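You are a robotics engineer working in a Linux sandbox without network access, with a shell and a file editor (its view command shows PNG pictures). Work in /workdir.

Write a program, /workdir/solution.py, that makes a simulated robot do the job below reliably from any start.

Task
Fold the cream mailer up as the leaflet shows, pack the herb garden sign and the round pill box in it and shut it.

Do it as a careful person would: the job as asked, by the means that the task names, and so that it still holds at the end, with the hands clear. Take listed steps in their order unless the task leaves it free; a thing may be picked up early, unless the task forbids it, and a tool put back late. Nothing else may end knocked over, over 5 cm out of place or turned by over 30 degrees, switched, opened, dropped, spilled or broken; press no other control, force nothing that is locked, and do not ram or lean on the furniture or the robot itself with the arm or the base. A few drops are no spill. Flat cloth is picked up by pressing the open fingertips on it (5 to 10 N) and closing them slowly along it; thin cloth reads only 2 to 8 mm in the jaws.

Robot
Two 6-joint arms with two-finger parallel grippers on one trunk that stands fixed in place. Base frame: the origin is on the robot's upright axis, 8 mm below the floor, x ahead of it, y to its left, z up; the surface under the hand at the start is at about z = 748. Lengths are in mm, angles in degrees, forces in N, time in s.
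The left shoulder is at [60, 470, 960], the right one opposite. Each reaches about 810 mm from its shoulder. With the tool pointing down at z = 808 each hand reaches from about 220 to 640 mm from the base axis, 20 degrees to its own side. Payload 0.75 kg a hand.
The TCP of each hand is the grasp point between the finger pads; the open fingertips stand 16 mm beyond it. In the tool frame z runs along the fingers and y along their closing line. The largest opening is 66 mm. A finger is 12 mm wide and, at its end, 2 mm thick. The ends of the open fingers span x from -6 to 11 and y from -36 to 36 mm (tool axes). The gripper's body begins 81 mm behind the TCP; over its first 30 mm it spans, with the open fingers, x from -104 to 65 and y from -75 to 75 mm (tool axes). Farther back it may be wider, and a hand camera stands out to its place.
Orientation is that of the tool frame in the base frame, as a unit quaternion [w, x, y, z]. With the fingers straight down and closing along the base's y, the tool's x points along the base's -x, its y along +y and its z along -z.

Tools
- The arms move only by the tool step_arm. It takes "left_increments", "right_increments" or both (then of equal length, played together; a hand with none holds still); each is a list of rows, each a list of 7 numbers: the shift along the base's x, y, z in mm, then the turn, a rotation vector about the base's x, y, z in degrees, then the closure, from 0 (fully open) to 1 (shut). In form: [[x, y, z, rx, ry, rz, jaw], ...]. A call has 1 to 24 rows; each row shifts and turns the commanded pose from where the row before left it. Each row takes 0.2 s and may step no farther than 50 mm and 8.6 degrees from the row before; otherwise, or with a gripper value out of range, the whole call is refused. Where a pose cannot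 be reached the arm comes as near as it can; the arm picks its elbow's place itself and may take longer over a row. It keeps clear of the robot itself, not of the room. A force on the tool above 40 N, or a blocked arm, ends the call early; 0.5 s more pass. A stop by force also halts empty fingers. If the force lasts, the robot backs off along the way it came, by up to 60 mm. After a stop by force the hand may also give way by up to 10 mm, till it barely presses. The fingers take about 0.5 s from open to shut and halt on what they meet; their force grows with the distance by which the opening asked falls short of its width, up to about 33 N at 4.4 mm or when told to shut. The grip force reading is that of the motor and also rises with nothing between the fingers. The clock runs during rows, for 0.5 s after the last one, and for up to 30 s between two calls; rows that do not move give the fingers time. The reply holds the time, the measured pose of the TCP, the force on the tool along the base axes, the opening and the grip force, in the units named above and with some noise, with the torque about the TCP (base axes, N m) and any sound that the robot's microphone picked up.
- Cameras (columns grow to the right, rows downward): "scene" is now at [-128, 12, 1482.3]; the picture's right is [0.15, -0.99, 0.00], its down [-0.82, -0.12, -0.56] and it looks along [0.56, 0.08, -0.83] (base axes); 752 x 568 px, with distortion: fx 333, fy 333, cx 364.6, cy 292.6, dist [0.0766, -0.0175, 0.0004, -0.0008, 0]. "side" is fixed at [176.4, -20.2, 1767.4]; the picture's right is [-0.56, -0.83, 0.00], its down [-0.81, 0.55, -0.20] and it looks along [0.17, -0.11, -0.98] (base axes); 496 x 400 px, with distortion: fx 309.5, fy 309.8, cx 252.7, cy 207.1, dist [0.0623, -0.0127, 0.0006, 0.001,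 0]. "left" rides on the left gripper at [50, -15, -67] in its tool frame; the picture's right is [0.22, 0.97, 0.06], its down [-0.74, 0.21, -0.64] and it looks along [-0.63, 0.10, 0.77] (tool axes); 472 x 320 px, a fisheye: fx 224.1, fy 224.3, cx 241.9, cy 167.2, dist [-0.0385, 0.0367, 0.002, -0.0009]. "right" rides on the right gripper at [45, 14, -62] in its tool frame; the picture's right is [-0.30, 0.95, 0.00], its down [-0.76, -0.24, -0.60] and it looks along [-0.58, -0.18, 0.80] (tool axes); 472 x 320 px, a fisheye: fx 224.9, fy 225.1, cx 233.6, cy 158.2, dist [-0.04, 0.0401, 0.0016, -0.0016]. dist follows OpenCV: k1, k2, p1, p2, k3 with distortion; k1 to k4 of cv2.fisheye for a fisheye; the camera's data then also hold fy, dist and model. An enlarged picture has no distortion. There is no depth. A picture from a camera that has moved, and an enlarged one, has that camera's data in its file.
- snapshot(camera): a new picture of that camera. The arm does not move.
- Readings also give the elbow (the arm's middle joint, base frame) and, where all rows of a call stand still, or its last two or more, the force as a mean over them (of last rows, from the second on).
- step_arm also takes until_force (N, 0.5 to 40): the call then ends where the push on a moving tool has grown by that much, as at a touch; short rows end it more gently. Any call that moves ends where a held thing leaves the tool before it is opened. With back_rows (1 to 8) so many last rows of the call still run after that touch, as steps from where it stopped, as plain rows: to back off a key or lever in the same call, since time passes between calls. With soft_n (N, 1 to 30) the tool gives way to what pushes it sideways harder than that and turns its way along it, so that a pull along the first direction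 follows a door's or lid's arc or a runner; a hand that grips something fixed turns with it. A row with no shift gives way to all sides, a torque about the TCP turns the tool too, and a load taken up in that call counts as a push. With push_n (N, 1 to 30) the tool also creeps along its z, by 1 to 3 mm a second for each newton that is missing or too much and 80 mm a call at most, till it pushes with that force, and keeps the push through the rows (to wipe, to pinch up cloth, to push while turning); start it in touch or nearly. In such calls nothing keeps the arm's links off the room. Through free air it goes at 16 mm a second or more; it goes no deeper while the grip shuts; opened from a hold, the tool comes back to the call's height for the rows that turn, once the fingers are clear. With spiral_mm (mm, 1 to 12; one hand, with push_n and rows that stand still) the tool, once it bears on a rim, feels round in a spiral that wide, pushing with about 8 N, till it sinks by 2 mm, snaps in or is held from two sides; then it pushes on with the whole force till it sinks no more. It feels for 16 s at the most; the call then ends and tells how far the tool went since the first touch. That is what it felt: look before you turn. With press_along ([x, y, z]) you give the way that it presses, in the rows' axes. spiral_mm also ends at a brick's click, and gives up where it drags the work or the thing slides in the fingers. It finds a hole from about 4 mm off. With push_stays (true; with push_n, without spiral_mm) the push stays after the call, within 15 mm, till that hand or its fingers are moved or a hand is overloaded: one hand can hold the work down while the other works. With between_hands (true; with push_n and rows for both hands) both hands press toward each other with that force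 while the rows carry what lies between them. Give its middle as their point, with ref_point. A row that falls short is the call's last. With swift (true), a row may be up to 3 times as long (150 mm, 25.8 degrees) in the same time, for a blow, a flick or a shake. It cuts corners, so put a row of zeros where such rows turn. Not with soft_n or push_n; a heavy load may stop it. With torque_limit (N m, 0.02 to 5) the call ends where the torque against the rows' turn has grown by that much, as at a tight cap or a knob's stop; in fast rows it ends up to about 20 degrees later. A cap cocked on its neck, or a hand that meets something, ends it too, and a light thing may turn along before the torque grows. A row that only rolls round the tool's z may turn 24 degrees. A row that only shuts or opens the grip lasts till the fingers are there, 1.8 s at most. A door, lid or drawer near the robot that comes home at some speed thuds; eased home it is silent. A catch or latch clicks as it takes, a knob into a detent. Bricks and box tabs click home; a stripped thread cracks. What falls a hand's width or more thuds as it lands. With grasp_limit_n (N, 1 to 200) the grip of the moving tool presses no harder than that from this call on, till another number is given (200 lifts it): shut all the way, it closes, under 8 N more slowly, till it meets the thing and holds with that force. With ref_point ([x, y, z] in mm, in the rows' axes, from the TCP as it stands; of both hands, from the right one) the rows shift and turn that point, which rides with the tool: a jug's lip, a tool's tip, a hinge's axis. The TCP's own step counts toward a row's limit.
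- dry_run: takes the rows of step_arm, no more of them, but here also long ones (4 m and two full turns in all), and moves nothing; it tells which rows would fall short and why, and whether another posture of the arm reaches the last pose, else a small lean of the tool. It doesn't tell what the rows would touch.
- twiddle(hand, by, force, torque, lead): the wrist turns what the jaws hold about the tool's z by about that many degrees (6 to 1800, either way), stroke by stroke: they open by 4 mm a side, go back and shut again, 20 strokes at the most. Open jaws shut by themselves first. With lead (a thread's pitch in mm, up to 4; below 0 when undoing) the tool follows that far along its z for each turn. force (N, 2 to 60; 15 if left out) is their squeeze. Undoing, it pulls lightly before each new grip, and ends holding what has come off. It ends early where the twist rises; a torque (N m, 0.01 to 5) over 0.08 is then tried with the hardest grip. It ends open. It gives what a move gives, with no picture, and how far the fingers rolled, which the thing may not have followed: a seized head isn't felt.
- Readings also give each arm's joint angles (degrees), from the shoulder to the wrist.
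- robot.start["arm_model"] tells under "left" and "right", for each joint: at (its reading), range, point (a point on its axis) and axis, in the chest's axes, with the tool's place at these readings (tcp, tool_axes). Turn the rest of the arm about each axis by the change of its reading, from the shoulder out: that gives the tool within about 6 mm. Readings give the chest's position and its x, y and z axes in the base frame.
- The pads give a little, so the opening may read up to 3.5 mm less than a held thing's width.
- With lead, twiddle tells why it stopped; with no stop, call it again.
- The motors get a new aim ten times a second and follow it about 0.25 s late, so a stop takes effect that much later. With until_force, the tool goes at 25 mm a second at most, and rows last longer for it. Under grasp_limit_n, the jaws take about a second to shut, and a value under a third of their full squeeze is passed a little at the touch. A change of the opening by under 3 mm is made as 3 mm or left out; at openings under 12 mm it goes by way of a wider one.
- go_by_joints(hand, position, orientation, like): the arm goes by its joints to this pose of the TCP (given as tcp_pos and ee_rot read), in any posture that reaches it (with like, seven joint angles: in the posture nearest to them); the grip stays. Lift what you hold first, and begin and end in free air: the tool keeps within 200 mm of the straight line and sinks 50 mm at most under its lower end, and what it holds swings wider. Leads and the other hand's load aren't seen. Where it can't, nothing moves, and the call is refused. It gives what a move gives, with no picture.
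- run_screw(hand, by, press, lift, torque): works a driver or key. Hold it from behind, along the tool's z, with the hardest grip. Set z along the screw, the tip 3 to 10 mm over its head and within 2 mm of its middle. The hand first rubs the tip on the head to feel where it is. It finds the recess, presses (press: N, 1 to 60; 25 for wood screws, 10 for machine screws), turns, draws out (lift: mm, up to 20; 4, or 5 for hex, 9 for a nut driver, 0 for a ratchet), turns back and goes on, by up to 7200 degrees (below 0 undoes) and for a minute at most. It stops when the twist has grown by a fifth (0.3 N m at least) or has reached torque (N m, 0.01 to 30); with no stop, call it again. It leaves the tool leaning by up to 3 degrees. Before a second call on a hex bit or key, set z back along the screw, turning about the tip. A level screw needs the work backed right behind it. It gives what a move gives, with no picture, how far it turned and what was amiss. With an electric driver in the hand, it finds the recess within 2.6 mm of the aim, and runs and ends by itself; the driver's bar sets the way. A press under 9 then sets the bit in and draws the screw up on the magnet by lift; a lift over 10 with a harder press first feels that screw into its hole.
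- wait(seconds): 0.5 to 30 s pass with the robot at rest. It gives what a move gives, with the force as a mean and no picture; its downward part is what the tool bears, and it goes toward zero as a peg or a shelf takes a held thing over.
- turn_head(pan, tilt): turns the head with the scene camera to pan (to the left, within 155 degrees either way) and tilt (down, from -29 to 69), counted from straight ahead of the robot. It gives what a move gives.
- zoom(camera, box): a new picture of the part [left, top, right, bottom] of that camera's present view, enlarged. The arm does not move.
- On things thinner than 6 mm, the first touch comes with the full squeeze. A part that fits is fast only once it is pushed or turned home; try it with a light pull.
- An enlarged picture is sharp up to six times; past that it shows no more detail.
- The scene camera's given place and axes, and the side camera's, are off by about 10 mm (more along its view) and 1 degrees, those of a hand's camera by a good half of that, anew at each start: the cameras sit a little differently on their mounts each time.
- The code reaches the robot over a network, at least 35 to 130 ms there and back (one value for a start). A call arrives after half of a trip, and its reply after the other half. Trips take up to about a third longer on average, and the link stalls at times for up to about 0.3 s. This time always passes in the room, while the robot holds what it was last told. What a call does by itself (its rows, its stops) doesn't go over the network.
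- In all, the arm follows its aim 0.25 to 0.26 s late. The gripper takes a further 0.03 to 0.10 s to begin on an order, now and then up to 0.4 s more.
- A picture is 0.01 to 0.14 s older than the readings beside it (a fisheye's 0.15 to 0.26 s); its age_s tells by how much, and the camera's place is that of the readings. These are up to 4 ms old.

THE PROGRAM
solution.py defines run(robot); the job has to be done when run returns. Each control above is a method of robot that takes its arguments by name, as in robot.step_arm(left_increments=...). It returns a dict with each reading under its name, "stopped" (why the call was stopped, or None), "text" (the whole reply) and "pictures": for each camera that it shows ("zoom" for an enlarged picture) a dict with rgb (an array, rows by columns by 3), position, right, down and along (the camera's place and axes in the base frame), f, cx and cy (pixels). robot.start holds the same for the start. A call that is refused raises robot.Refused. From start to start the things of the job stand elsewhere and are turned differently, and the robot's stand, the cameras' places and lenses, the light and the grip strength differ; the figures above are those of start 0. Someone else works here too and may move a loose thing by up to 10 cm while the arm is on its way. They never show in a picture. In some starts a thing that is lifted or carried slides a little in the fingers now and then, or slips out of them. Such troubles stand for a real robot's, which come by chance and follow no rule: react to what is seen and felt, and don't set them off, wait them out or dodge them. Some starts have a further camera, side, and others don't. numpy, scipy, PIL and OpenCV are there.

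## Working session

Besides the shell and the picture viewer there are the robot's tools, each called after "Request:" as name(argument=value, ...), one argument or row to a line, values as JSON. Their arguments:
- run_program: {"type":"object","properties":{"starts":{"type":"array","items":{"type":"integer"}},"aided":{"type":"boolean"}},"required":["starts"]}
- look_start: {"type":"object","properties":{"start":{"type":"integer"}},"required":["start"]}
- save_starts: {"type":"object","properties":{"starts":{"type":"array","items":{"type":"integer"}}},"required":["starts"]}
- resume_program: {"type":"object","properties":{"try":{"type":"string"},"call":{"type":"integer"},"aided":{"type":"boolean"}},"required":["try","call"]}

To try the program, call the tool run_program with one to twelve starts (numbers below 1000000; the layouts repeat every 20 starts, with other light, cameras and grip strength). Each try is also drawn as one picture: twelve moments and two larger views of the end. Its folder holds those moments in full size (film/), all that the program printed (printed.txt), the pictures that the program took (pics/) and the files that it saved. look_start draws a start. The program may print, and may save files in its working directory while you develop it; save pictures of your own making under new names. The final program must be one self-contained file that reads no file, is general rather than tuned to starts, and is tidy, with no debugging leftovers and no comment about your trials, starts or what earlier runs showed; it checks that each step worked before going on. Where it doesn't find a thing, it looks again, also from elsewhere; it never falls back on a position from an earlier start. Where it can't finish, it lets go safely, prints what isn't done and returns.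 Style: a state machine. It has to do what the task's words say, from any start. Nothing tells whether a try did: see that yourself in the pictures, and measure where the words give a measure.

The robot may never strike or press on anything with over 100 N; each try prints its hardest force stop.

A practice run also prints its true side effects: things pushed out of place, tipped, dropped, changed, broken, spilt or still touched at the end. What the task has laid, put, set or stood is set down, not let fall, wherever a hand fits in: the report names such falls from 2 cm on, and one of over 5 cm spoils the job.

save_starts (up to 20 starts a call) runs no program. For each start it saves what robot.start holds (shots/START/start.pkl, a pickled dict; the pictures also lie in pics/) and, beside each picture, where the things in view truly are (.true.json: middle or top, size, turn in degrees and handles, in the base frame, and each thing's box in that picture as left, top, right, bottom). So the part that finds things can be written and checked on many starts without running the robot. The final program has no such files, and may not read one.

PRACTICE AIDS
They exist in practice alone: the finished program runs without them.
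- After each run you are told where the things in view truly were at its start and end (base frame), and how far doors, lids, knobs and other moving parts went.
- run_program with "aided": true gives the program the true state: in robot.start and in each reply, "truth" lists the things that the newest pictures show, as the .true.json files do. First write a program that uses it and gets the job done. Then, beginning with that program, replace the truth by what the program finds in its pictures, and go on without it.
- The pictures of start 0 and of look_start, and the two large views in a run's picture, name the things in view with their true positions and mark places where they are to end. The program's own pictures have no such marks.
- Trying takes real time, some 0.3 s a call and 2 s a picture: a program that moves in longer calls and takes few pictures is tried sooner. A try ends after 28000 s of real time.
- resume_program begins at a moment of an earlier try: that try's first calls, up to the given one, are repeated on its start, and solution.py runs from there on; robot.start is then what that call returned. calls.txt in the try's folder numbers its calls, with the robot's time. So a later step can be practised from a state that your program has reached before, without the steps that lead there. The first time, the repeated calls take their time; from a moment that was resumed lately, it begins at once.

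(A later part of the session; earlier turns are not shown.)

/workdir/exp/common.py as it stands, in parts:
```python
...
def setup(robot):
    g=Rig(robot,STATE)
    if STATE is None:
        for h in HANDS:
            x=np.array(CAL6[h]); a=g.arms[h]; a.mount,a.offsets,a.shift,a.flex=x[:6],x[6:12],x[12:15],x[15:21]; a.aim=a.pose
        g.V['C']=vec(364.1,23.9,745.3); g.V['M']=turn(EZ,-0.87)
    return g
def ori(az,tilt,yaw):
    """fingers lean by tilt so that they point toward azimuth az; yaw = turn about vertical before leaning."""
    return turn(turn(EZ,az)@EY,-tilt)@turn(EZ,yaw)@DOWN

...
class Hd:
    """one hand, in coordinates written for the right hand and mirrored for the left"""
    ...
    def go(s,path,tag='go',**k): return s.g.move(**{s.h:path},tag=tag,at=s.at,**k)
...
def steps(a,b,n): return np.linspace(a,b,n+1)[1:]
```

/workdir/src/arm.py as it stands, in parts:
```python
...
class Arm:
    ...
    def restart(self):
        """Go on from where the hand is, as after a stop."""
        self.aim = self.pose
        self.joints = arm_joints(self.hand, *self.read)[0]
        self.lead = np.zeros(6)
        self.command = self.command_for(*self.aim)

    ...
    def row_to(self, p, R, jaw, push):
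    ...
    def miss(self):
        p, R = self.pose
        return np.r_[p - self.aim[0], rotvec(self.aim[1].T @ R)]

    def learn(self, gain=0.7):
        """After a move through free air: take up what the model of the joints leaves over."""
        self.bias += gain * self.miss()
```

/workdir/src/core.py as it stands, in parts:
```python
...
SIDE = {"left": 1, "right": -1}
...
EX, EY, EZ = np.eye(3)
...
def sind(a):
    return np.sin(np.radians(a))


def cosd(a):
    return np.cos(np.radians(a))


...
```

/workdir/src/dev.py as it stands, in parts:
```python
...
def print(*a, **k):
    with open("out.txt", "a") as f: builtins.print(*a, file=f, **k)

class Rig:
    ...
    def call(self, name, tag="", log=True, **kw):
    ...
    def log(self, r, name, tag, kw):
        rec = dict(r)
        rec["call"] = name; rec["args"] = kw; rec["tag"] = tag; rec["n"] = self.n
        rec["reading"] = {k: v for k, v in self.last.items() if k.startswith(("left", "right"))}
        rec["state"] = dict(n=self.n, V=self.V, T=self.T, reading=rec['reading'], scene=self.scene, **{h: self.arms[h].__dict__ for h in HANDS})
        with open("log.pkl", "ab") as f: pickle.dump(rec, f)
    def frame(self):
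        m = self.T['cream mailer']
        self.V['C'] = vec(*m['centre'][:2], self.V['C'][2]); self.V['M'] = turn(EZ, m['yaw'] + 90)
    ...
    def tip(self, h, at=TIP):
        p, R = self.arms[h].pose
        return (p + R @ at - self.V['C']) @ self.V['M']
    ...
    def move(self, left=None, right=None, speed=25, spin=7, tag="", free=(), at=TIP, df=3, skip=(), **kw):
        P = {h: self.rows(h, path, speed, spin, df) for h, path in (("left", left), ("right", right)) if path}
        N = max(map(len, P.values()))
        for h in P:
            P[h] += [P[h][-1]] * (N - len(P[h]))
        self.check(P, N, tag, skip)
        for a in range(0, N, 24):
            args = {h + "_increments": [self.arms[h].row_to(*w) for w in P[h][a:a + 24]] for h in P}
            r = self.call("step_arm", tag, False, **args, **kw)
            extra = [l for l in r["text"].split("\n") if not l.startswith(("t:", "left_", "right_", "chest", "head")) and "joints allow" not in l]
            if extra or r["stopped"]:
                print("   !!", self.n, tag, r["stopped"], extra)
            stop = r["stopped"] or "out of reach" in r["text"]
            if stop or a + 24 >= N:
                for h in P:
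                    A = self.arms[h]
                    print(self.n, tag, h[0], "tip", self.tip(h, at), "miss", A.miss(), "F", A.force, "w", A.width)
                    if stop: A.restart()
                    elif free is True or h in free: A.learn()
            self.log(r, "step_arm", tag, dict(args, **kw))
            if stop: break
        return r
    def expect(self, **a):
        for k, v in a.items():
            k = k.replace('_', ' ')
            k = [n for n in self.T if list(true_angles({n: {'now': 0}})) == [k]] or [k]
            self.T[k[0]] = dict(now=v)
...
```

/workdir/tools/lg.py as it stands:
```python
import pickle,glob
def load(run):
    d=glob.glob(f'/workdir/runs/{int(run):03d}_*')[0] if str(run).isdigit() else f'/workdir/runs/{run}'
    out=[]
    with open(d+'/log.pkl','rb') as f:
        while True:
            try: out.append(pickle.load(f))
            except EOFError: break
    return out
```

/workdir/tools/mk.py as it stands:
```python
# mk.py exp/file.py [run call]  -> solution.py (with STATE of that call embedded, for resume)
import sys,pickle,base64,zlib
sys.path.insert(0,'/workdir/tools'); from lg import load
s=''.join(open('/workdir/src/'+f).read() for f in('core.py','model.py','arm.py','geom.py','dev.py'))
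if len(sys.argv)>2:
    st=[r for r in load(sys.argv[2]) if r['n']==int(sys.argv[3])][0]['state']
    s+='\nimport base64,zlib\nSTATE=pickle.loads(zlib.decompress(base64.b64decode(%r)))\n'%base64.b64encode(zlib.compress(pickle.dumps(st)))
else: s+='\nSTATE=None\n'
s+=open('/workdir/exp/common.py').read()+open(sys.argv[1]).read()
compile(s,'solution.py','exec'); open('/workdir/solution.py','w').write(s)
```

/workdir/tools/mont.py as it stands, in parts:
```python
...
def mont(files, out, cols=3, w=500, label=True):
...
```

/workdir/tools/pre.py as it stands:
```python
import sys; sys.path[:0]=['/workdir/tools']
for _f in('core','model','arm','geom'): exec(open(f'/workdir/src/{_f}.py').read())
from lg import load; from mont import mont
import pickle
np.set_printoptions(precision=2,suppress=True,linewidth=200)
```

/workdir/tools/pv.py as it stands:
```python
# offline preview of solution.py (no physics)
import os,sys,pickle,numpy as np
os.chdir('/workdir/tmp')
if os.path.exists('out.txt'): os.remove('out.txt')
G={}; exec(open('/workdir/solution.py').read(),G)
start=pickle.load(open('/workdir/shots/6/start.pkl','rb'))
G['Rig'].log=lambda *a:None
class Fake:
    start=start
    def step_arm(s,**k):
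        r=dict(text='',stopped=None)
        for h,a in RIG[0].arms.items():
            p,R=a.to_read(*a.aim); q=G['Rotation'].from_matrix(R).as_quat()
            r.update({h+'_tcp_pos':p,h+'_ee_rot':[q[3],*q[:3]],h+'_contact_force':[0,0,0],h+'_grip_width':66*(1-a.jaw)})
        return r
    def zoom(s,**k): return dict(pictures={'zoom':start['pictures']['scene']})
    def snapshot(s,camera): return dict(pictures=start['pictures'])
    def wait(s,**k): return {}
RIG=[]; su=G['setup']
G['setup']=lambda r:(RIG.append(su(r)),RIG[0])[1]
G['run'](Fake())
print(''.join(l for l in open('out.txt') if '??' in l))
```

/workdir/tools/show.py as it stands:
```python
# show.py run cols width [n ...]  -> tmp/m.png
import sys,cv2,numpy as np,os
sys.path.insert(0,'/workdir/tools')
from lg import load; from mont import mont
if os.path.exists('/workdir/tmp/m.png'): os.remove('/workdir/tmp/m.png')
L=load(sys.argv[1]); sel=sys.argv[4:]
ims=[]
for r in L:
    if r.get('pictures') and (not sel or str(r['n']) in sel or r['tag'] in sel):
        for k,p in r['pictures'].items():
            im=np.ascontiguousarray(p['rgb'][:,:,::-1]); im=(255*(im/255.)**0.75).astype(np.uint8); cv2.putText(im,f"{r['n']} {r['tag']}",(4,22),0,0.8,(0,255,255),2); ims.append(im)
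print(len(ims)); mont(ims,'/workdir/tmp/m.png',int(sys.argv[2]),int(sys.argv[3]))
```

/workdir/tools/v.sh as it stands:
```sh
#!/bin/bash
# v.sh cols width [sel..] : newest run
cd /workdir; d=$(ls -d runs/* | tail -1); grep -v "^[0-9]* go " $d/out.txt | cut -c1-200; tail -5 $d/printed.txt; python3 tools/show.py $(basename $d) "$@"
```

View /workdir/tmp/m.png

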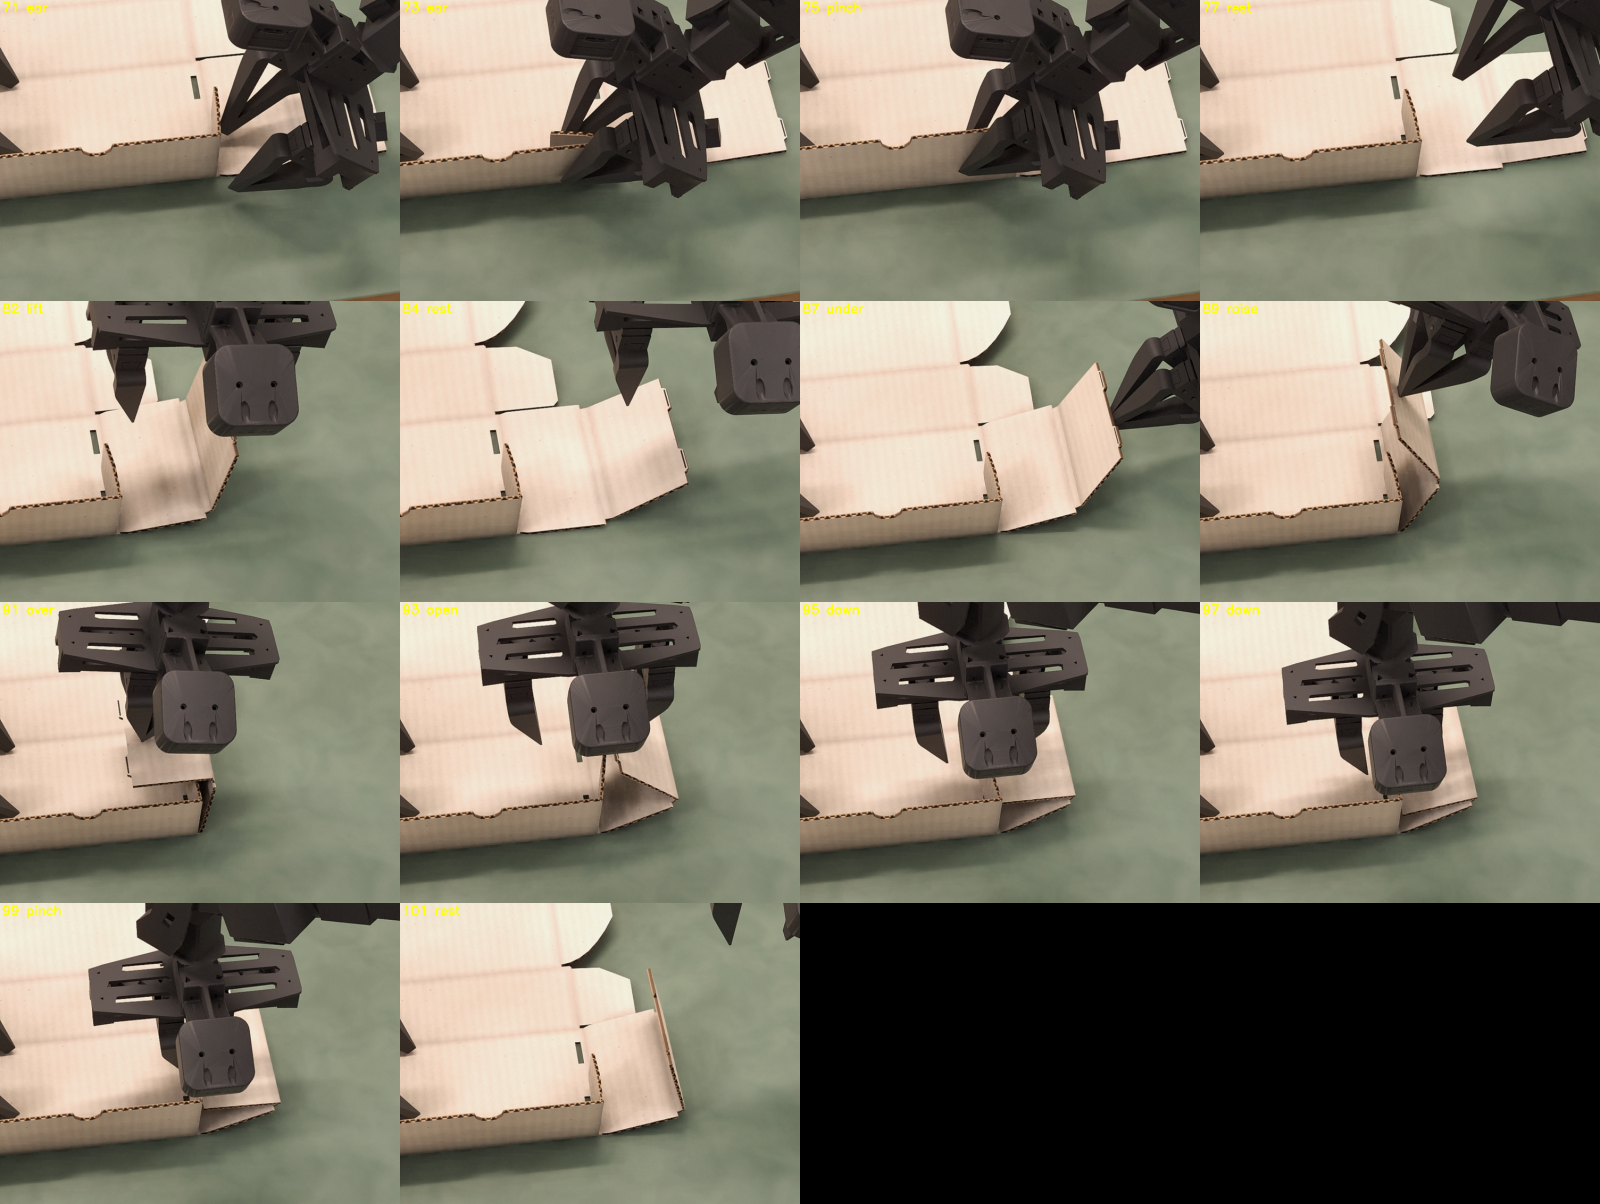

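```bash
cd /workdir
cat > exp/e19.py <<'E'

def run(robot):
    g=setup(robot); g.frame(); L,H=Hd(g,'left'),Hd(g,'right')
    w=H.w; sg=-SIDE[H.h]; sk=[H.h+' outer']; Z=lambda t:g.zoom([0,-90*sg,50],100,t)
    R=ori(90,0,180)
    H.go([w([0,-75,102],ori(90,20,180),F=[0,1,-2]),w([0,-62,96],ori(90,10,180),F=[0,1,-2]),w([0,-50,88],R,F=[0,0,-2])],'over',speed=8,skip=sk)
    Z('over')
    H.go([w([0,-48,88],R,66,-1,-EZ*2)],'open',speed=3,skip=sk)
    Z('open')
    H.go([w([0,-43,70],R,66,-1,-EZ*2),w([0,-44,55],R,60,-1,-EZ*3),w([0,-48,45],R,45,-1,-EZ*3)],'down',speed=5,skip=sk)
    Z('down')
    H.go([w([0,-57,34],R,34,-1,-EZ*3),w([0,-68,27],R,22,-1,-EZ*2)],'down',speed=4,skip=sk)
    Z('down')
    r=H.go([w([0,-85,25],R,0,-1)],'pinch',speed=2,skip=sk); print(r['text'])
    Z('pinch')
    r=H.go([w([0,-85,20],R,0,-1,-EZ*8)],'press',speed=2,skip=sk)
    Z('press')
    H.go([w([0,-85,22],R,40),w([0,-85,22],R,40),w([0,-85,110],R,40),w([0,-200,150],R,40)],speed=15,skip=sk)
    Z('rest')
E
python3 tools/mk.py exp/e19.py 24 89 && python3 tools/pv.py
```

```text
   ?? 98 pinch 4 r:right front ear(1,tip+,3)
   ?? 100 press 3 r:right front ear(0,fing-,2)
   ?? 102 go 19 r:right front ear(3,tip-,0)
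```

Request:
resume_program(
  try="024_start6",
  call=89,
  aided=true,
)

```text
start 6: the program ran to its end; ended at 149 s after 14 calls; force stops 0; side effects: om is still touched; picture: runs/025_start6/film.png
truly, at the start (base frame, mm): cream mailer middle [364.0, 24.0, 747.0], turned -91.0 degrees; herb garden sign middle [541.0, -395.0, 753.0], turned -17.0 degrees; cream mailer inside top [368.0, 24.0, 748.0], turned -91.0 degrees; round pill box middle [308.0, 338.0, 753.0], turned 50.0 degrees; cream mailer left wall top middle [366.0, 177.0, 747.0], turned to 0.0 degrees (shut 90.0, open 0.0); cream mailer left outer wall middle [366.0, 143.0, 747.0], turned to -0.0 degrees (shut 90.0, open 0.0); cream mailer left inner wall middle [367.0, 210.0, 747.0], turned to 0.0 degrees (shut 90.0, open 0.0); cream mailer left back ear middle [449.0, 131.0, 747.0], turned to 0.0 degrees (shut 90.0, open 0.0); cream mailer left front ear middle [283.0, 134.0, 747.0], turned to -0.0 degrees (shut 90.0, open 0.0); cream mailer left lid wing middle [533.0, 121.0, 747.0], turned to 0.0 degrees (shut 90.0, open 0.0); cream mailer back wall middle [449.0, 23.0, 747.0], turned to -0.0 degrees (shut 90.0, open 0.0); cream mailer front wall middle [280.0, 25.0, 747.0], turned to 0.0 degrees (shut 90.0, open 0.0); cream mailer lid middle [532.0, 21.0, 747.0], turned to -0.0 degrees (shut 90.0, open 0.0); cream mailer right front ear middle [279.0, -84.0, 747.0], turned to -0.0 degrees (shut 90.0, open 0.0); cream mailer right outer wall middle [362.0, -95.0, 747.0], turned to -0.0 degrees (shut 90.0, open 0.0); cream mailer right wall top middle [362.0, -129.0, 747.0], turned to 0.0 degrees (shut 90.0, open 0.0)
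truly, at the end (base frame, mm): cream mailer middle [409.0, 22.0, 747.0], turned -86.0 degrees; herb garden sign middle [541.0, -395.0, 753.0], turned -17.0 degrees; cream mailer inside top [413.0, 22.0, 748.0], turned -86.0 degrees; round pill box middle [308.0, 338.0, 753.0], turned 50.0 degrees; cream mailer left outer wall middle [399.0, 140.0, 747.0], turned to 0.0 degrees (shut 90.0, open 0.0); cream mailer left back ear middle [483.0, 136.0, 753.0], turned to 0.0 degrees (shut 90.0, open 0.0); cream mailer left wall top middle [397.0, 174.0, 747.0], turned to 0.1 degrees (shut 90.0, open 0.0); cream mailer left front ear middle [330.0, 121.0, 773.0], turned to -30.8 degrees (shut 90.0, open 0.0); cream mailer front wall middle [350.0, 17.0, 776.0], turned to 80.9 degrees (shut 90.0, open 0.0); cream mailer back wall middle [492.0, 28.0, 753.0], turned to 11.8 degrees (shut 90.0, open 0.0); cream mailer left inner wall middle [394.0, 207.0, 747.0], turned to 0.0 degrees (shut 90.0, open 0.0); cream mailer right wall top middle [418.0, -105.0, 798.0], turned to 28.1 degrees (shut 90.0, open 0.0); cream mailer right inner wall middle [416.0, -80.0, 816.0], turned to 70.9 degrees (shut 90.0, open 0.0); cream mailer left lid wing middle [566.0, 133.0, 770.0], turned to 0.1 degrees (shut 90.0, open 0.0); cream mailer right front ear middle [380.0, -67.0, 779.0], turned to 86.4 degrees (shut 90.0, open 0.0); cream mailer lid middle [573.0, 34.0, 770.0], turned to -0.3 degrees (shut 90.0, open 0.0)
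truly, parts that move: cream mailer left wall top turns from 90 (shut) to 0 (open) degrees: 0 at the start, 0 to 0.1 on the way, 0.1 at the end; cream mailer left outer wall turns from 90 (shut) to 0 (open) degrees: -0 at the start, -0 to -0 on the way, 0 at the end; cream mailer left inner wall turns from 90 (shut) to 0 (open) degrees: 0 at the start, 0 to 0 on the way, 0 at the end; cream mailer left back ear turns from 90 (shut) to 0 (open) degrees: 0 at the start, 0 to 0 on the way, 0 at the end; cream mailer left front ear turns from 90 (shut) to 0 (open) degrees: -0 at the start, -30.8 to -0 on the way, -30.8 at the end; cream mailer left lid wing turns from 90 (shut) to 0 (open) degrees: 0 at the start, 0 to 0.1 on the way, 0.1 at the end; cream mailer back wall turns from 90 (shut) to 0 (open) degrees: -0 at the start, -0 to 11.8 on the way, 11.8 at the end; cream mailer front wall turns from 90 (shut) to 0 (open) degrees: 0 at the start, 0 to 89.9 on the way, 80.9 at the end
```

```bash
cd /workdir; tools/v.sh 4 400
```

```text
90 over r tip [  0.7 -51.4  86.6] miss [ 0.8 -1.4 -1.4  0.1 -0.2 -0.1] F [-3.6 -5.6  2.5] w 0.0
   == 91 over M [409.0, 22.0, 747.0] -86.0 0  back=12 front=79 Lfear=-31 Rfear=93 Rinner=57 Router=80 Rtop=22
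92 open r tip [  0.2 -46.9  87.7] miss [ 0.2  1.1 -0.3  0.1 -0.  -0.1] F [3.7 4.6 1.3] w 66.0
   == 93 open M [409.0, 22.0, 747.0] -86.0 0  back=12 front=79 Lfear=-31 Rfear=93 Rinner=53 Router=86 Rtop=19
94 down r tip [ -0.1 -46.4  47.9] miss [-0.2  1.4  2.6  0.6  0.1 -0.1] F [-2.  -2.6  4.9] w 45.4
   == 95 down M [409.0, 22.0, 747.0] -86.0 0  back=12 front=80 Lfear=-31 Rfear=101 Rinner=104 Router=89 Rtop=18
96 down r tip [ -1.6 -65.2  29.9] miss [-1.7  2.6  2.8  0.2  0.  -0.2] F [ 1.3  1.7 -0.6] w 21.3
   == 97 down M [409.0, 22.0, 747.0] -86.0 0  back=12 front=81 Lfear=-31 Rfear=90 Rinner=129 Router=90 Rtop=34
   ?? 98 pinch 4 r:right front ear(0,tip+,3)
98 pinch r tip [ -0.7 -82.5  28.2] miss [-0.8  2.4  3.2  0.2 -0.1 -0.3] F [1.3 3.5 0. ] w 8.2
t: 142.9
left_tcp_pos: [404.0, 79.1, 762.4]
left_ee_rot: [0.255, 0.659, 0.664, -0.246]
left_contact_force: [-2.7, 2.6, 22.2]
left_wrist_torque: [-0.01, 0.15, -0.08]
left_grip_width: 66.0
left_grasp_force: 0.1
left_joint angles: [37.2, 41.0, 0.0, 100.6, 74.6, 32.5, -116.1]
left_elbow: [253.1, 324.0, 1147.1]
right_tcp_pos: [411.5, -70.7, 786.8]
right_ee_rot: [-0.003, 0.999, 0.04, -0.025]
right_contact_force: [1.3, 3.5, 0.0]
right_wrist_torque: [-0.1, -0.04, -0.03]
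right_grip_width: 8.2
right_grasp_force: 23.0
right_joint angles: [47.8, 49.0, 0.0, 65.8, 2.4, 66.9, -137.8]
right_elbow: [238.0, -273.1, 1112.0]
right joints allow a turn about the tool's z of: [310.0, -30.0]
chest position: [-0.5, 0.0, 960.1]
chest axes: [[1.0, 0.0, 0.0004], [0.0, 1.0, 0.0], [-0.0004, 0.0, 1.0]]
head pan, tilt: [-3.5, 57.0]
   == 99 pinch M [409.0, 22.0, 747.0] -86.0 0  back=12 front=81 Lfear=-31 Rfear=90 Rinner=124 Router=90 Rtop=55
   ?? 100 press 3 r:right front ear(0,tip+,2)
100 press r tip [ -0.4 -82.9  27.9] miss [-0.6  1.9  7.9  0.4  0.1 -0.3] F [-4.3 -2.  19.1] w 8.1
   == 101 press M [409.0, 22.0, 747.0] -86.0 0  back=12 front=81 Lfear=-31 Rfear=90 Rinner=121 Router=90 Rtop=59
   == 103 rest M [409.0, 22.0, 747.0] -86.0 0  back=12 front=81 Lfear=-31 Rfear=86 Rinner=71 Rtop=28
7
```

View /workdir/tmp/m.png

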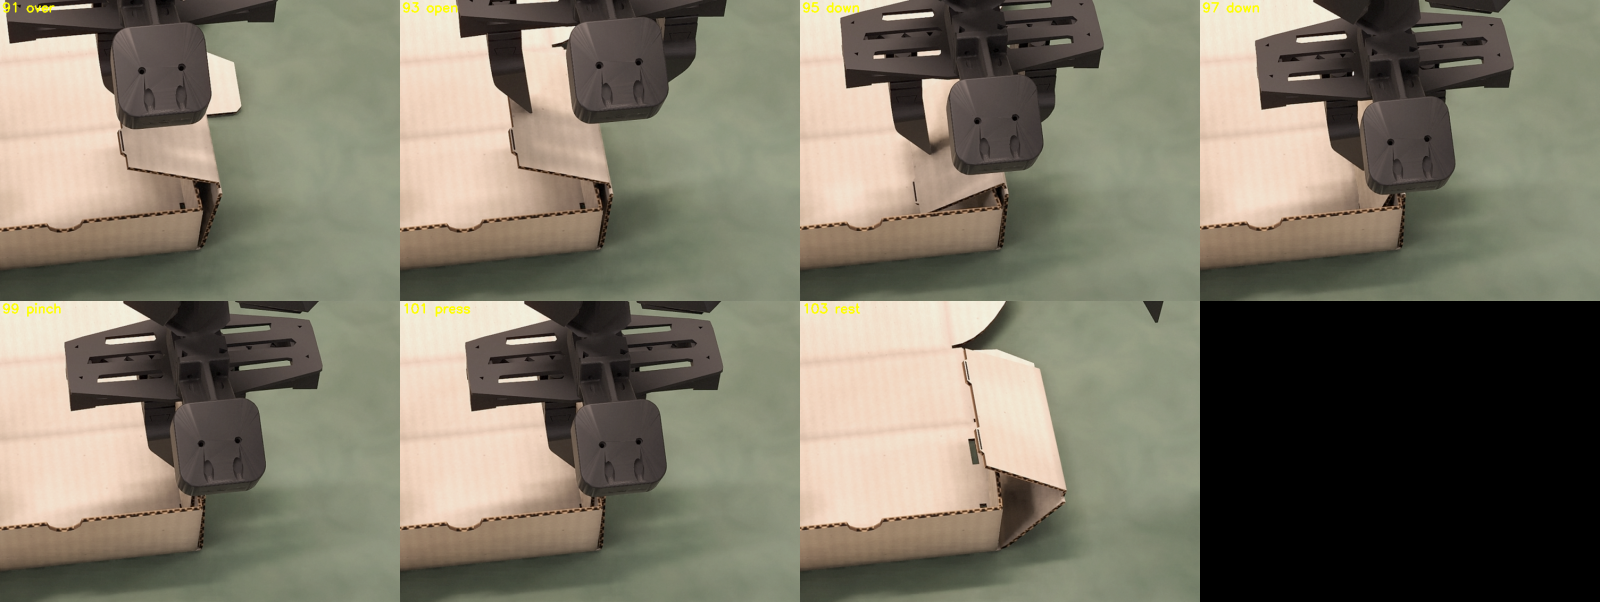

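```bash
cd /workdir; python3 - <<'E'
exec(open('/workdir/tools/pre.py').read())
ims=[]
for run,n,box in ((25,103,(.33,.12,.6,.6)),(24,84,(.6,.22,.87,.7)),(25,95,(.38,.4,.65,.88))):
    r=[r for r in load(run) if r['n']==n][0]; im=r['pictures']['zoom']['rgb'][:,:,::-1]; H,W=im.shape[:2]
    ims.append(np.ascontiguousarray(im[int(box[1]*H):int(box[3]*H),int(box[0]*W):int(box[2]*W)]))
print(im.shape, r.keys()); mont(ims,'tmp/m.png',3,450)
for t in r['truth']:
    if 'right' in t['name'] and ('inner' in t['name'] or 'top' in t['name'] or 'outer' in t['name']): print(t)
E
```

```text
(567, 752, 3) dict_keys(['stopped', 'text', '7.62 times; it has an f, cx and cy of its own', 'truth', 'pictures', 'call', 'args', 'tag', 'n', 'reading', 'state'])
{'name': 'cream mailer right inner wall', 'centre': [413.0, -40.0, 799.0], 'handles': [[412.0, -21.0, 787.0]], 'moves': 'turns', 'axis': [-1.0, -0.08, 0.0], 'pivot': [415.0, -66.0, 814.0], 'now': 104.4, 'shut_open': [90.0, 0.0]}
{'name': 'cream mailer right wall top', 'centre': [415.0, -67.0, 811.0], 'moves': 'turns', 'axis': [-1.0, -0.08, 0.0], 'pivot': [415.0, -68.0, 808.0], 'now': 17.9, 'shut_open': [90.0, 0.0]}
{'name': 'cream mailer right outer wall', 'centre': [415.0, -67.0, 777.0], 'moves': 'turns', 'axis': [-1.0, -0.08, 0.0], 'pivot': [415.0, -66.0, 747.0], 'now': 88.8, 'shut_open': [90.0, 0.0]}
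```

View /workdir/tmp/m.png

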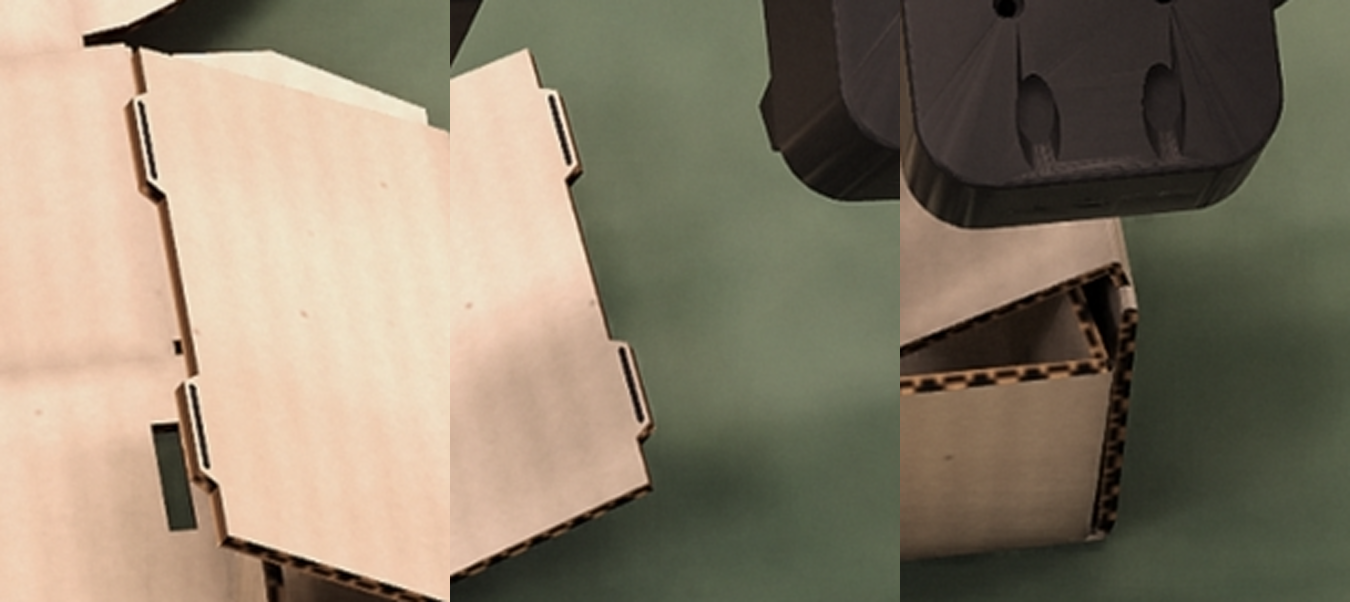

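```bash
cd /workdir
cat > exp/e19.py <<'E'

def run(robot):
    g=setup(robot); g.frame(); L,H=Hd(g,'left'),Hd(g,'right')
    w=H.w; sg=-SIDE[H.h]; sk=[H.h+' outer',H.h+' front ear']; Z=lambda t:g.zoom([0,-90*sg,50],100,t)
    R=ori(90,0,180); R3=ori(90,30,180)
    H.go([w([0,-120,90],R3),w([0,-155,65],ori(90,40,180)),w([0,-157,53],ori(90,40,180))],speed=10,skip=sk)
    Z('back')
    H.go([w([0,-88.2-86*cosd(a),1.4+86*sind(a)],R3) for a in steps(40,90,5)],'raise',speed=10,skip=sk)
    Z('raise')
    H.go([w([0,-78,87],ori(90,20,180),F=[0,3,-1]),w([0,-71,84],ori(90,10,180),F=[0,3,-2]),w([0,-65,79],R,F=[0,3,-3])],'over',speed=8,skip=sk)
    Z('over')
    H.go([w([0,-65,79],R,40,-1,[0,2,-3])],'open',speed=3,skip=sk)
    H.go([w([0,-61,68],R,38,-1,[0,2,-4]),w([0,-61,58],R,33,-1,[0,1,-5])],'down',speed=4,skip=sk)
    Z('down')
    H.go([w([0,-62,45],R,30,-1,-EZ*4),w([0,-65,32],R,26,-1,-EZ*3),w([0,-68,22],R,22,-1,-EZ*2)],'down',speed=4,skip=sk)
    Z('down')
    for gap in (14,11,9):
        r=H.go([w([0,-90+gap,16],R,gap,-1,-EZ*2)],'pinch',speed=4,skip=sk)
        Z('pinch')
    H.go([w([0,-85,22],R,40),w([0,-85,22],R,40),w([0,-85,110],R,40),w([0,-200,150],R,40)],speed=15,skip=sk)
    Z('rest')
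E
python3 tools/mk.py exp/e19.py 24 89 && python3 tools/pv.py
```

```text
   ?? 90 go 11 r:roll(roll 171,6)
   ?? 92 raise 11 r:roll(roll -169,8)
```

Request:
resume_program(
  try="024_start6",
  call=89,
  aided=true,
)

```text
start 6: the program ran to its end; ended at 154 s after 19 calls; force stops 0; side effects: om is still touched; picture: runs/026_start6/film.png
truly, at the start (base frame, mm): cream mailer middle [364.0, 24.0, 747.0], turned -91.0 degrees; herb garden sign middle [541.0, -395.0, 753.0], turned -17.0 degrees; cream mailer inside top [368.0, 24.0, 748.0], turned -91.0 degrees; round pill box middle [308.0, 338.0, 753.0], turned 50.0 degrees; cream mailer left wall top middle [366.0, 177.0, 747.0], turned to 0.0 degrees (shut 90.0, open 0.0); cream mailer left outer wall middle [366.0, 143.0, 747.0], turned to -0.0 degrees (shut 90.0, open 0.0); cream mailer left inner wall middle [367.0, 210.0, 747.0], turned to 0.0 degrees (shut 90.0, open 0.0); cream mailer left back ear middle [449.0, 131.0, 747.0], turned to 0.0 degrees (shut 90.0, open 0.0); cream mailer left front ear middle [283.0, 134.0, 747.0], turned to -0.0 degrees (shut 90.0, open 0.0); cream mailer left lid wing middle [533.0, 121.0, 747.0], turned to 0.0 degrees (shut 90.0, open 0.0); cream mailer back wall middle [449.0, 23.0, 747.0], turned to -0.0 degrees (shut 90.0, open 0.0); cream mailer front wall middle [280.0, 25.0, 747.0], turned to 0.0 degrees (shut 90.0, open 0.0); cream mailer lid middle [532.0, 21.0, 747.0], turned to -0.0 degrees (shut 90.0, open 0.0); cream mailer right front ear middle [279.0, -84.0, 747.0], turned to -0.0 degrees (shut 90.0, open 0.0); cream mailer right outer wall middle [362.0, -95.0, 747.0], turned to -0.0 degrees (shut 90.0, open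 0.0); cream mailer right wall top middle [362.0, -129.0, 747.0], turned to 0.0 degrees (shut 90.0, open 0.0)
truly, at the end (base frame, mm): cream mailer middle [411.0, 7.0, 747.0], turned -83.0 degrees; herb garden sign middle [541.0, -395.0, 753.0], turned -17.0 degrees; cream mailer inside top [415.0, 8.0, 748.0], turned -83.0 degrees; round pill box middle [308.0, 338.0, 753.0], turned 50.0 degrees; cream mailer left outer wall middle [396.0, 125.0, 747.0], turned to 0.6 degrees (shut 90.0, open 0.0); cream mailer left back ear middle [479.0, 125.0, 753.0], turned to 1.4 degrees (shut 90.0, open 0.0); cream mailer left wall top middle [392.0, 159.0, 748.0], turned to 0.0 degrees (shut 90.0, open 0.0); cream mailer left front ear middle [328.0, 103.0, 775.0], turned to -30.4 degrees (shut 90.0, open 0.0); cream mailer back wall middle [494.0, 17.0, 752.0], turned to 11.2 degrees (shut 90.0, open 0.0); cream mailer front wall middle [353.0, 0.0, 777.0], turned to 82.0 degrees (shut 90.0, open 0.0); cream mailer left inner wall middle [388.0, 192.0, 748.0], turned to 0.0 degrees (shut 90.0, open 0.0); cream mailer right inner wall middle [424.0, -95.0, 816.0], turned to 71.0 degrees (shut 90.0, open 0.0); cream mailer right wall top middle [427.0, -120.0, 797.0], turned to 28.3 degrees (shut 90.0, open 0.0); cream mailer left lid wing middle [563.0, 126.0, 768.0], turned to 0.1 degrees (shut 90.0, open 0.0); cream mailer right outer wall middle [424.0, -100.0, 771.0], turned to 50.3 degrees (shut 90.0, open 0.0); cream mailer right front ear middle [387.0, -82.0, 779.0], turned to 88.4 degrees (shut 90.0, open 0.0)
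truly, parts that move: cream mailer left wall top turns from 90 (shut) to 0 (open) degrees: 0 at the start, 0 to 0.1 on the way, 0 at the end; cream mailer left outer wall turns from 90 (shut) to 0 (open) degrees: -0 at the start, -0 to 0.6 on the way, 0.6 at the end; cream mailer left inner wall turns from 90 (shut) to 0 (open) degrees: 0 at the start, 0 to 0 on the way, 0 at the end; cream mailer left back ear turns from 90 (shut) to 0 (open) degrees: 0 at the start, 0 to 1.4 on the way, 1.4 at the end; cream mailer left front ear turns from 90 (shut) to 0 (open) degrees: -0 at the start, -30.8 to -0 on the way, -30.4 at the end; cream mailer left lid wing turns from 90 (shut) to 0 (open) degrees: 0 at the start, 0 to 0.1 on the way, 0.1 at the end; cream mailer back wall turns from 90 (shut) to 0 (open) degrees: -0 at the start, -0 to 11.8 on the way, 11.2 at the end; cream mailer front wall turns from 90 (shut) to 0 (open) degrees: 0 at the start, 0 to 82 on the way, 82 at the end
```

```bash
cd /workdir; tools/v.sh 5 320
```

```text
   ?? 90 go 11 r:roll(roll 171,6)
   !! 90 go None ['right hand out of reach, approached as far as the arm can: row 5 (row 5: joint 6 at its end (1 is at the shoulder); short by 9.0 mm and 2.0 degrees)']
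   == 91 back M [409.0, 22.0, 747.0] -86.0 0  back=12 front=79 Lfear=-31 Rfear=93 Rinner=30 Router=55 Rtop=13
   ?? 92 raise 12 r:roll(roll -169,9)
   !! 92 raise None ['right hand out of reach, approached as far as the arm can: row 2 (row 2: joint 6 at its end (1 is at the shoulder); short by 10.0 mm and 1.0 degrees)']
92 raise r tip [   0.6 -127.4   82.7] miss [  3.4 -38.9  -4.6  -0.5  -0.1   0.6] F [1.7 0.5 0.3] w 0.0
   == 93 raise M [409.0, 22.0, 747.0] -86.0 0  back=12 front=79 Lfear=-31 Rfear=93 Rinner=30 Router=52 Rtop=12
   ?? 94 over 11 r:roll(roll -169,0)
94 over r tip [ -5.  -62.8  79.2] miss [-5.1  1.7  0.2  0.4 -0.1 -0. ] F [-2.3 -5.4  2.8] w 0.0
   == 95 over M [409.0, 22.0, 747.0] -86.0 0  back=12 front=79 Lfear=-31 Rfear=106 Rinner=43 Router=93 Rtop=21
96 open r tip [ -5.5 -60.3  81. ] miss [-5.7  4.1  1.8  0.6 -0.1 -0.2] F [3.  5.2 2.4] w 40.0
97 down r tip [ -5.2 -60.8  54.5] miss [-5.  -0.2 -3.4 -0.1 -0.5 -0.1] F [-3.2 -3.6  3.8] w 34.4
   == 98 down M [409.0, 22.0, 747.0] -86.0 0  back=12 front=79 Lfear=-31 Rfear=94 Rinner=102 Router=91 Rtop=25
   !! 99 down stopped in row 11 (right hand): the held thing left the tool; the commanded pose is now the measured one ['stopped in row 11 (right hand): the held thing left the tool; the commanded pos
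99 down r tip [ -4.  -65.4  23.7] miss [-4.2  2.2  1.6  0.4  0.   0.1] F [0.5 1.4 2.1] w 21.4
   == 100 down M [409.0, 22.0, 747.0] -86.0 0  back=12 front=79 Lfear=-31 Rfear=90 Rinner=124 Router=90 Rtop=39
   !! 101 pinch stopped in row 3 (right hand): the held thing left the tool; the commanded pose is now the measured one ['stopped in row 3 (right hand): the held thing left the tool; the commanded pos
101 pinch r tip [ -1.  -73.2  19.3] miss [-1.1  2.6  3.3  0.3  0.1 -0.6] F [-0.6 -0.4  1.6] w 14.8
   == 102 pinch M [411.0, 21.0, 747.0] -85.0 0  back=12 front=79 Lfear=-31 Rfear=90 Rinner=122 Router=90 Rtop=51
103 pinch r tip [ -0.5 -77.1  17.3] miss [-0.7  1.8  1.2  0.2  0.3 -0.2] F [-1.4  0.2  3.3] w 9.9
   == 104 pinch M [411.0, 21.0, 747.0] -85.0 0  back=12 front=79 Lfear=-31 Rfear=90 Rinner=124 Router=90 Rtop=55
   !! 105 pinch stopped in row 1 (right hand): the held thing left the tool; the commanded pose is now the measured one ['stopped in row 1 (right hand): the held thing left the tool; the commanded pos
105 pinch r tip [ -0.5 -79.   16.9] miss [-0.8  2.   0.9  0.1  0.3 -0. ] F [-1.  -0.9  0. ] w 8.1
   == 106 pinch M [411.0, 21.0, 747.0] -85.0 0  back=12 front=80 Lfear=-31 Rfear=90 Rinner=123 Router=90 Rtop=57
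   == 108 rest M [411.0, 7.0, 747.0] -83.0 0  back=11 front=82 Lbear=1 Lfear=-30 Louter=1 Rfear=88 Rinner=71 Router=50 Rtop=28
9
```

View /workdir/tmp/m.png

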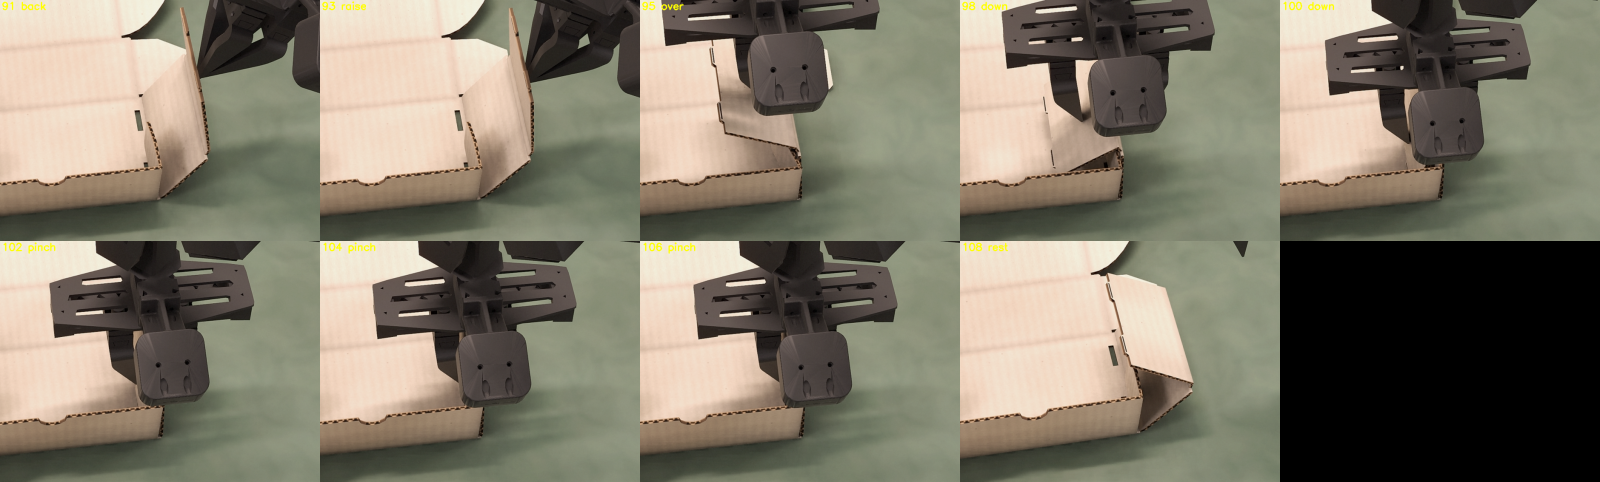

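```bash
cd /workdir
python3 - <<'E'
s=open('src/dev.py').read()
a=s.index("        for a in range(0, N, 24):"); b=s.index("    def expect(")
s=s[:a]+'''        a = 0
        while a < N:
            args = {h + "_increments": [self.arms[h].row_to(*w) for w in P[h][a:a + 24]] for h in P}
            r = self.call("step_arm", tag, False, **args, **kw)
            extra = [l for l in r["text"].split("\\n") if not l.startswith(("t:", "left_", "right_", "chest", "head", "stopped")) and "joints allow" not in l]
            if extra or r["stopped"]:
                print("   !!", self.n, tag, (r["stopped"] or '')[:60], extra)
            stop = r["stopped"] or "out of reach" in r["text"]
            if stop and "left the tool" in str(stop):
                a += int(stop.split("row ")[1].split()[0])
                for h in P: self.arms[h].command = self.arms[h].read
                if a >= N:
                    N += 1
                    for h in P: P[h].append(P[h][-1])
                self.log(r, "step_arm", tag, dict(args, **kw))
                continue
            a += 24
            if stop or a >= N:
                for h in P:
                    A = self.arms[h]
                    print(self.n, tag, h[0], "tip", self.tip(h, at), "miss", A.miss()[:3], "F", A.force, "w", A.width)
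                    if stop: A.restart()
                    elif free is True or h in free: A.learn()
            self.log(r, "step_arm", tag, dict(args, **kw))
            if stop: break
        return r
'''+s[b:]
open('src/dev.py','w').write(s)
E
cat > exp/e19.py <<'E'

def run(robot):
    g=setup(robot); g.frame(); L,H=Hd(g,'left'),Hd(g,'right')
    w=H.w; sg=-SIDE[H.h]; sk=[H.h+' outer',H.h+' front ear']; Z=lambda t:g.zoom([0,-90*sg,50],100,t)
    R=ori(90,0,180); R3=ori(90,30,165)
    H.go([w([0,-120,90],R3),w([0,-155,65],R3),w([0,-152,50],R3)],speed=10,skip=sk)
    H.go([w([0,-88.2-79*cosd(a),1.4+79*sind(a)],R3) for a in steps(40,90,5)],'raise',speed=10,skip=sk)
    Z('raise')
    H.go([w([0,-79,79],ori(90,15,175),F=[0,5,-1]),w([0,-71,79],ori(90,5,180),F=[0,6,-2]),w([0,-64,77],R,F=[0,5,-3])],'over',speed=8,skip=sk)
    Z('over')
    H.go([w([0,-64,77],R,42,-1,[0,4,-3])],'open',speed=3,skip=sk)
    H.go([w([0,-57,71],R,42,-1,[0,4,-3]),w([0,-52,62],R,44,-1,[0,3,-4])],'down',speed=4,skip=sk)
    Z('down')
    H.go([w([0,-49,50],R,45,-1,[0,2,-3]),w([0,-51,39],R,42,-1,[0,1,-3])],'down',speed=4,skip=sk)
    Z('down')
    H.go([w([0,-58,27],R,33,-1,-EZ*3),w([0,-68,20],R,22,-1,-EZ*2)],'down',speed=4,skip=sk)
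    Z('down')
    for gap in (14,11):
        r=H.go([w([0,-90+gap,16],R,gap,-1,-EZ*2)],'pinch',speed=4,skip=sk)
        Z('pinch')
    H.go([w([0,-85,22],R,40),w([0,-85,22],R,40),w([0,-85,130],R,40),w([0,-200,170],R,40)],speed=15,skip=sk)
    Z('rest')
E
python3 tools/mk.py exp/e19.py 24 89 && python3 tools/pv.py
```

```text
(no output)
```

Request:
resume_program(
  try="024_start6",
  call=89,
  aided=true,
)

```text
start 6: the program ran to its end; ended at 158 s after 20 calls; force stops 0; side effects: om is still touched; picture: runs/027_start6/film.png
truly, at the start (base frame, mm): cream mailer middle [364.0, 24.0, 747.0], turned -91.0 degrees; herb garden sign middle [541.0, -395.0, 753.0], turned -17.0 degrees; cream mailer inside top [368.0, 24.0, 748.0], turned -91.0 degrees; round pill box middle [308.0, 338.0, 753.0], turned 50.0 degrees; cream mailer left wall top middle [366.0, 177.0, 747.0], turned to 0.0 degrees (shut 90.0, open 0.0); cream mailer left outer wall middle [366.0, 143.0, 747.0], turned to -0.0 degrees (shut 90.0, open 0.0); cream mailer left inner wall middle [367.0, 210.0, 747.0], turned to 0.0 degrees (shut 90.0, open 0.0); cream mailer left back ear middle [449.0, 131.0, 747.0], turned to 0.0 degrees (shut 90.0, open 0.0); cream mailer left front ear middle [283.0, 134.0, 747.0], turned to -0.0 degrees (shut 90.0, open 0.0); cream mailer left lid wing middle [533.0, 121.0, 747.0], turned to 0.0 degrees (shut 90.0, open 0.0); cream mailer back wall middle [449.0, 23.0, 747.0], turned to -0.0 degrees (shut 90.0, open 0.0); cream mailer front wall middle [280.0, 25.0, 747.0], turned to 0.0 degrees (shut 90.0, open 0.0); cream mailer lid middle [532.0, 21.0, 747.0], turned to -0.0 degrees (shut 90.0, open 0.0); cream mailer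 right front ear middle [279.0, -84.0, 747.0], turned to -0.0 degrees (shut 90.0, open 0.0); cream mailer right outer wall middle [362.0, -95.0, 747.0], turned to -0.0 degrees (shut 90.0, open 0.0); cream mailer right wall top middle [362.0, -129.0, 747.0], turned to 0.0 degrees (shut 90.0, open 0.0)
truly, at the end (base frame, mm): cream mailer middle [412.0, 10.0, 748.0], turned -84.0 degrees; herb garden sign middle [541.0, -395.0, 753.0], turned -17.0 degrees; cream mailer inside top [416.0, 10.0, 749.0], turned -84.0 degrees; round pill box middle [308.0, 338.0, 753.0], turned 50.0 degrees; cream mailer left outer wall middle [400.0, 128.0, 748.0], turned to 0.5 degrees (shut 90.0, open 0.0); cream mailer left back ear middle [483.0, 127.0, 752.0], turned to 1.2 degrees (shut 90.0, open 0.0); cream mailer left wall top middle [396.0, 162.0, 748.0], turned to 0.1 degrees (shut 90.0, open 0.0); cream mailer left front ear middle [332.0, 108.0, 776.0], turned to -30.3 degrees (shut 90.0, open 0.0); cream mailer front wall middle [355.0, 4.0, 778.0], turned to 82.2 degrees (shut 90.0, open 0.0); cream mailer back wall middle [496.0, 19.0, 752.0], turned to 10.9 degrees (shut 90.0, open 0.0); cream mailer left inner wall middle [393.0, 195.0, 748.0], turned to 0.0 degrees (shut 90.0, open 0.0); cream mailer left lid wing middle [567.0, 126.0, 766.0], turned to 0.1 degrees (shut 90.0, open 0.0); cream mailer right inner wall middle [423.0, -90.0, 816.0], turned to 69.5 degrees (shut 90.0, open 0.0); cream mailer right wall top middle [426.0, -116.0, 799.0], turned to 31.6 degrees (shut 90.0, open 0.0); cream mailer right front ear middle [387.0, -78.0, 780.0], turned to 88.5 degrees (shut 90.0, open 0.0); cream mailer lid middle [577.0, 27.0, 766.0], turned to -0.6 degrees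 (shut 90.0, open 0.0)
truly, parts that move: cream mailer left wall top turns from 90 (shut) to 0 (open) degrees: 0 at the start, 0 to 0.1 on the way, 0.1 at the end; cream mailer left outer wall turns from 90 (shut) to 0 (open) degrees: -0 at the start, -0 to 1.1 on the way, 0.5 at the end; cream mailer left inner wall turns from 90 (shut) to 0 (open) degrees: 0 at the start, 0 to 0 on the way, 0 at the end; cream mailer left back ear turns from 90 (shut) to 0 (open) degrees: 0 at the start, 0 to 1.2 on the way, 1.2 at the end; cream mailer left front ear turns from 90 (shut) to 0 (open) degrees: -0 at the start, -30.8 to -0 on the way, -30.3 at the end; cream mailer left lid wing turns from 90 (shut) to 0 (open) degrees: 0 at the start, 0 to 0.1 on the way, 0.1 at the end; cream mailer back wall turns from 90 (shut) to 0 (open) degrees: -0 at the start, -0 to 11.8 on the way, 10.9 at the end; cream mailer front wall turns from 90 (shut) to 0 (open) degrees: 0 at the start, 0 to 82.2 on the way, 82.2 at the end
```

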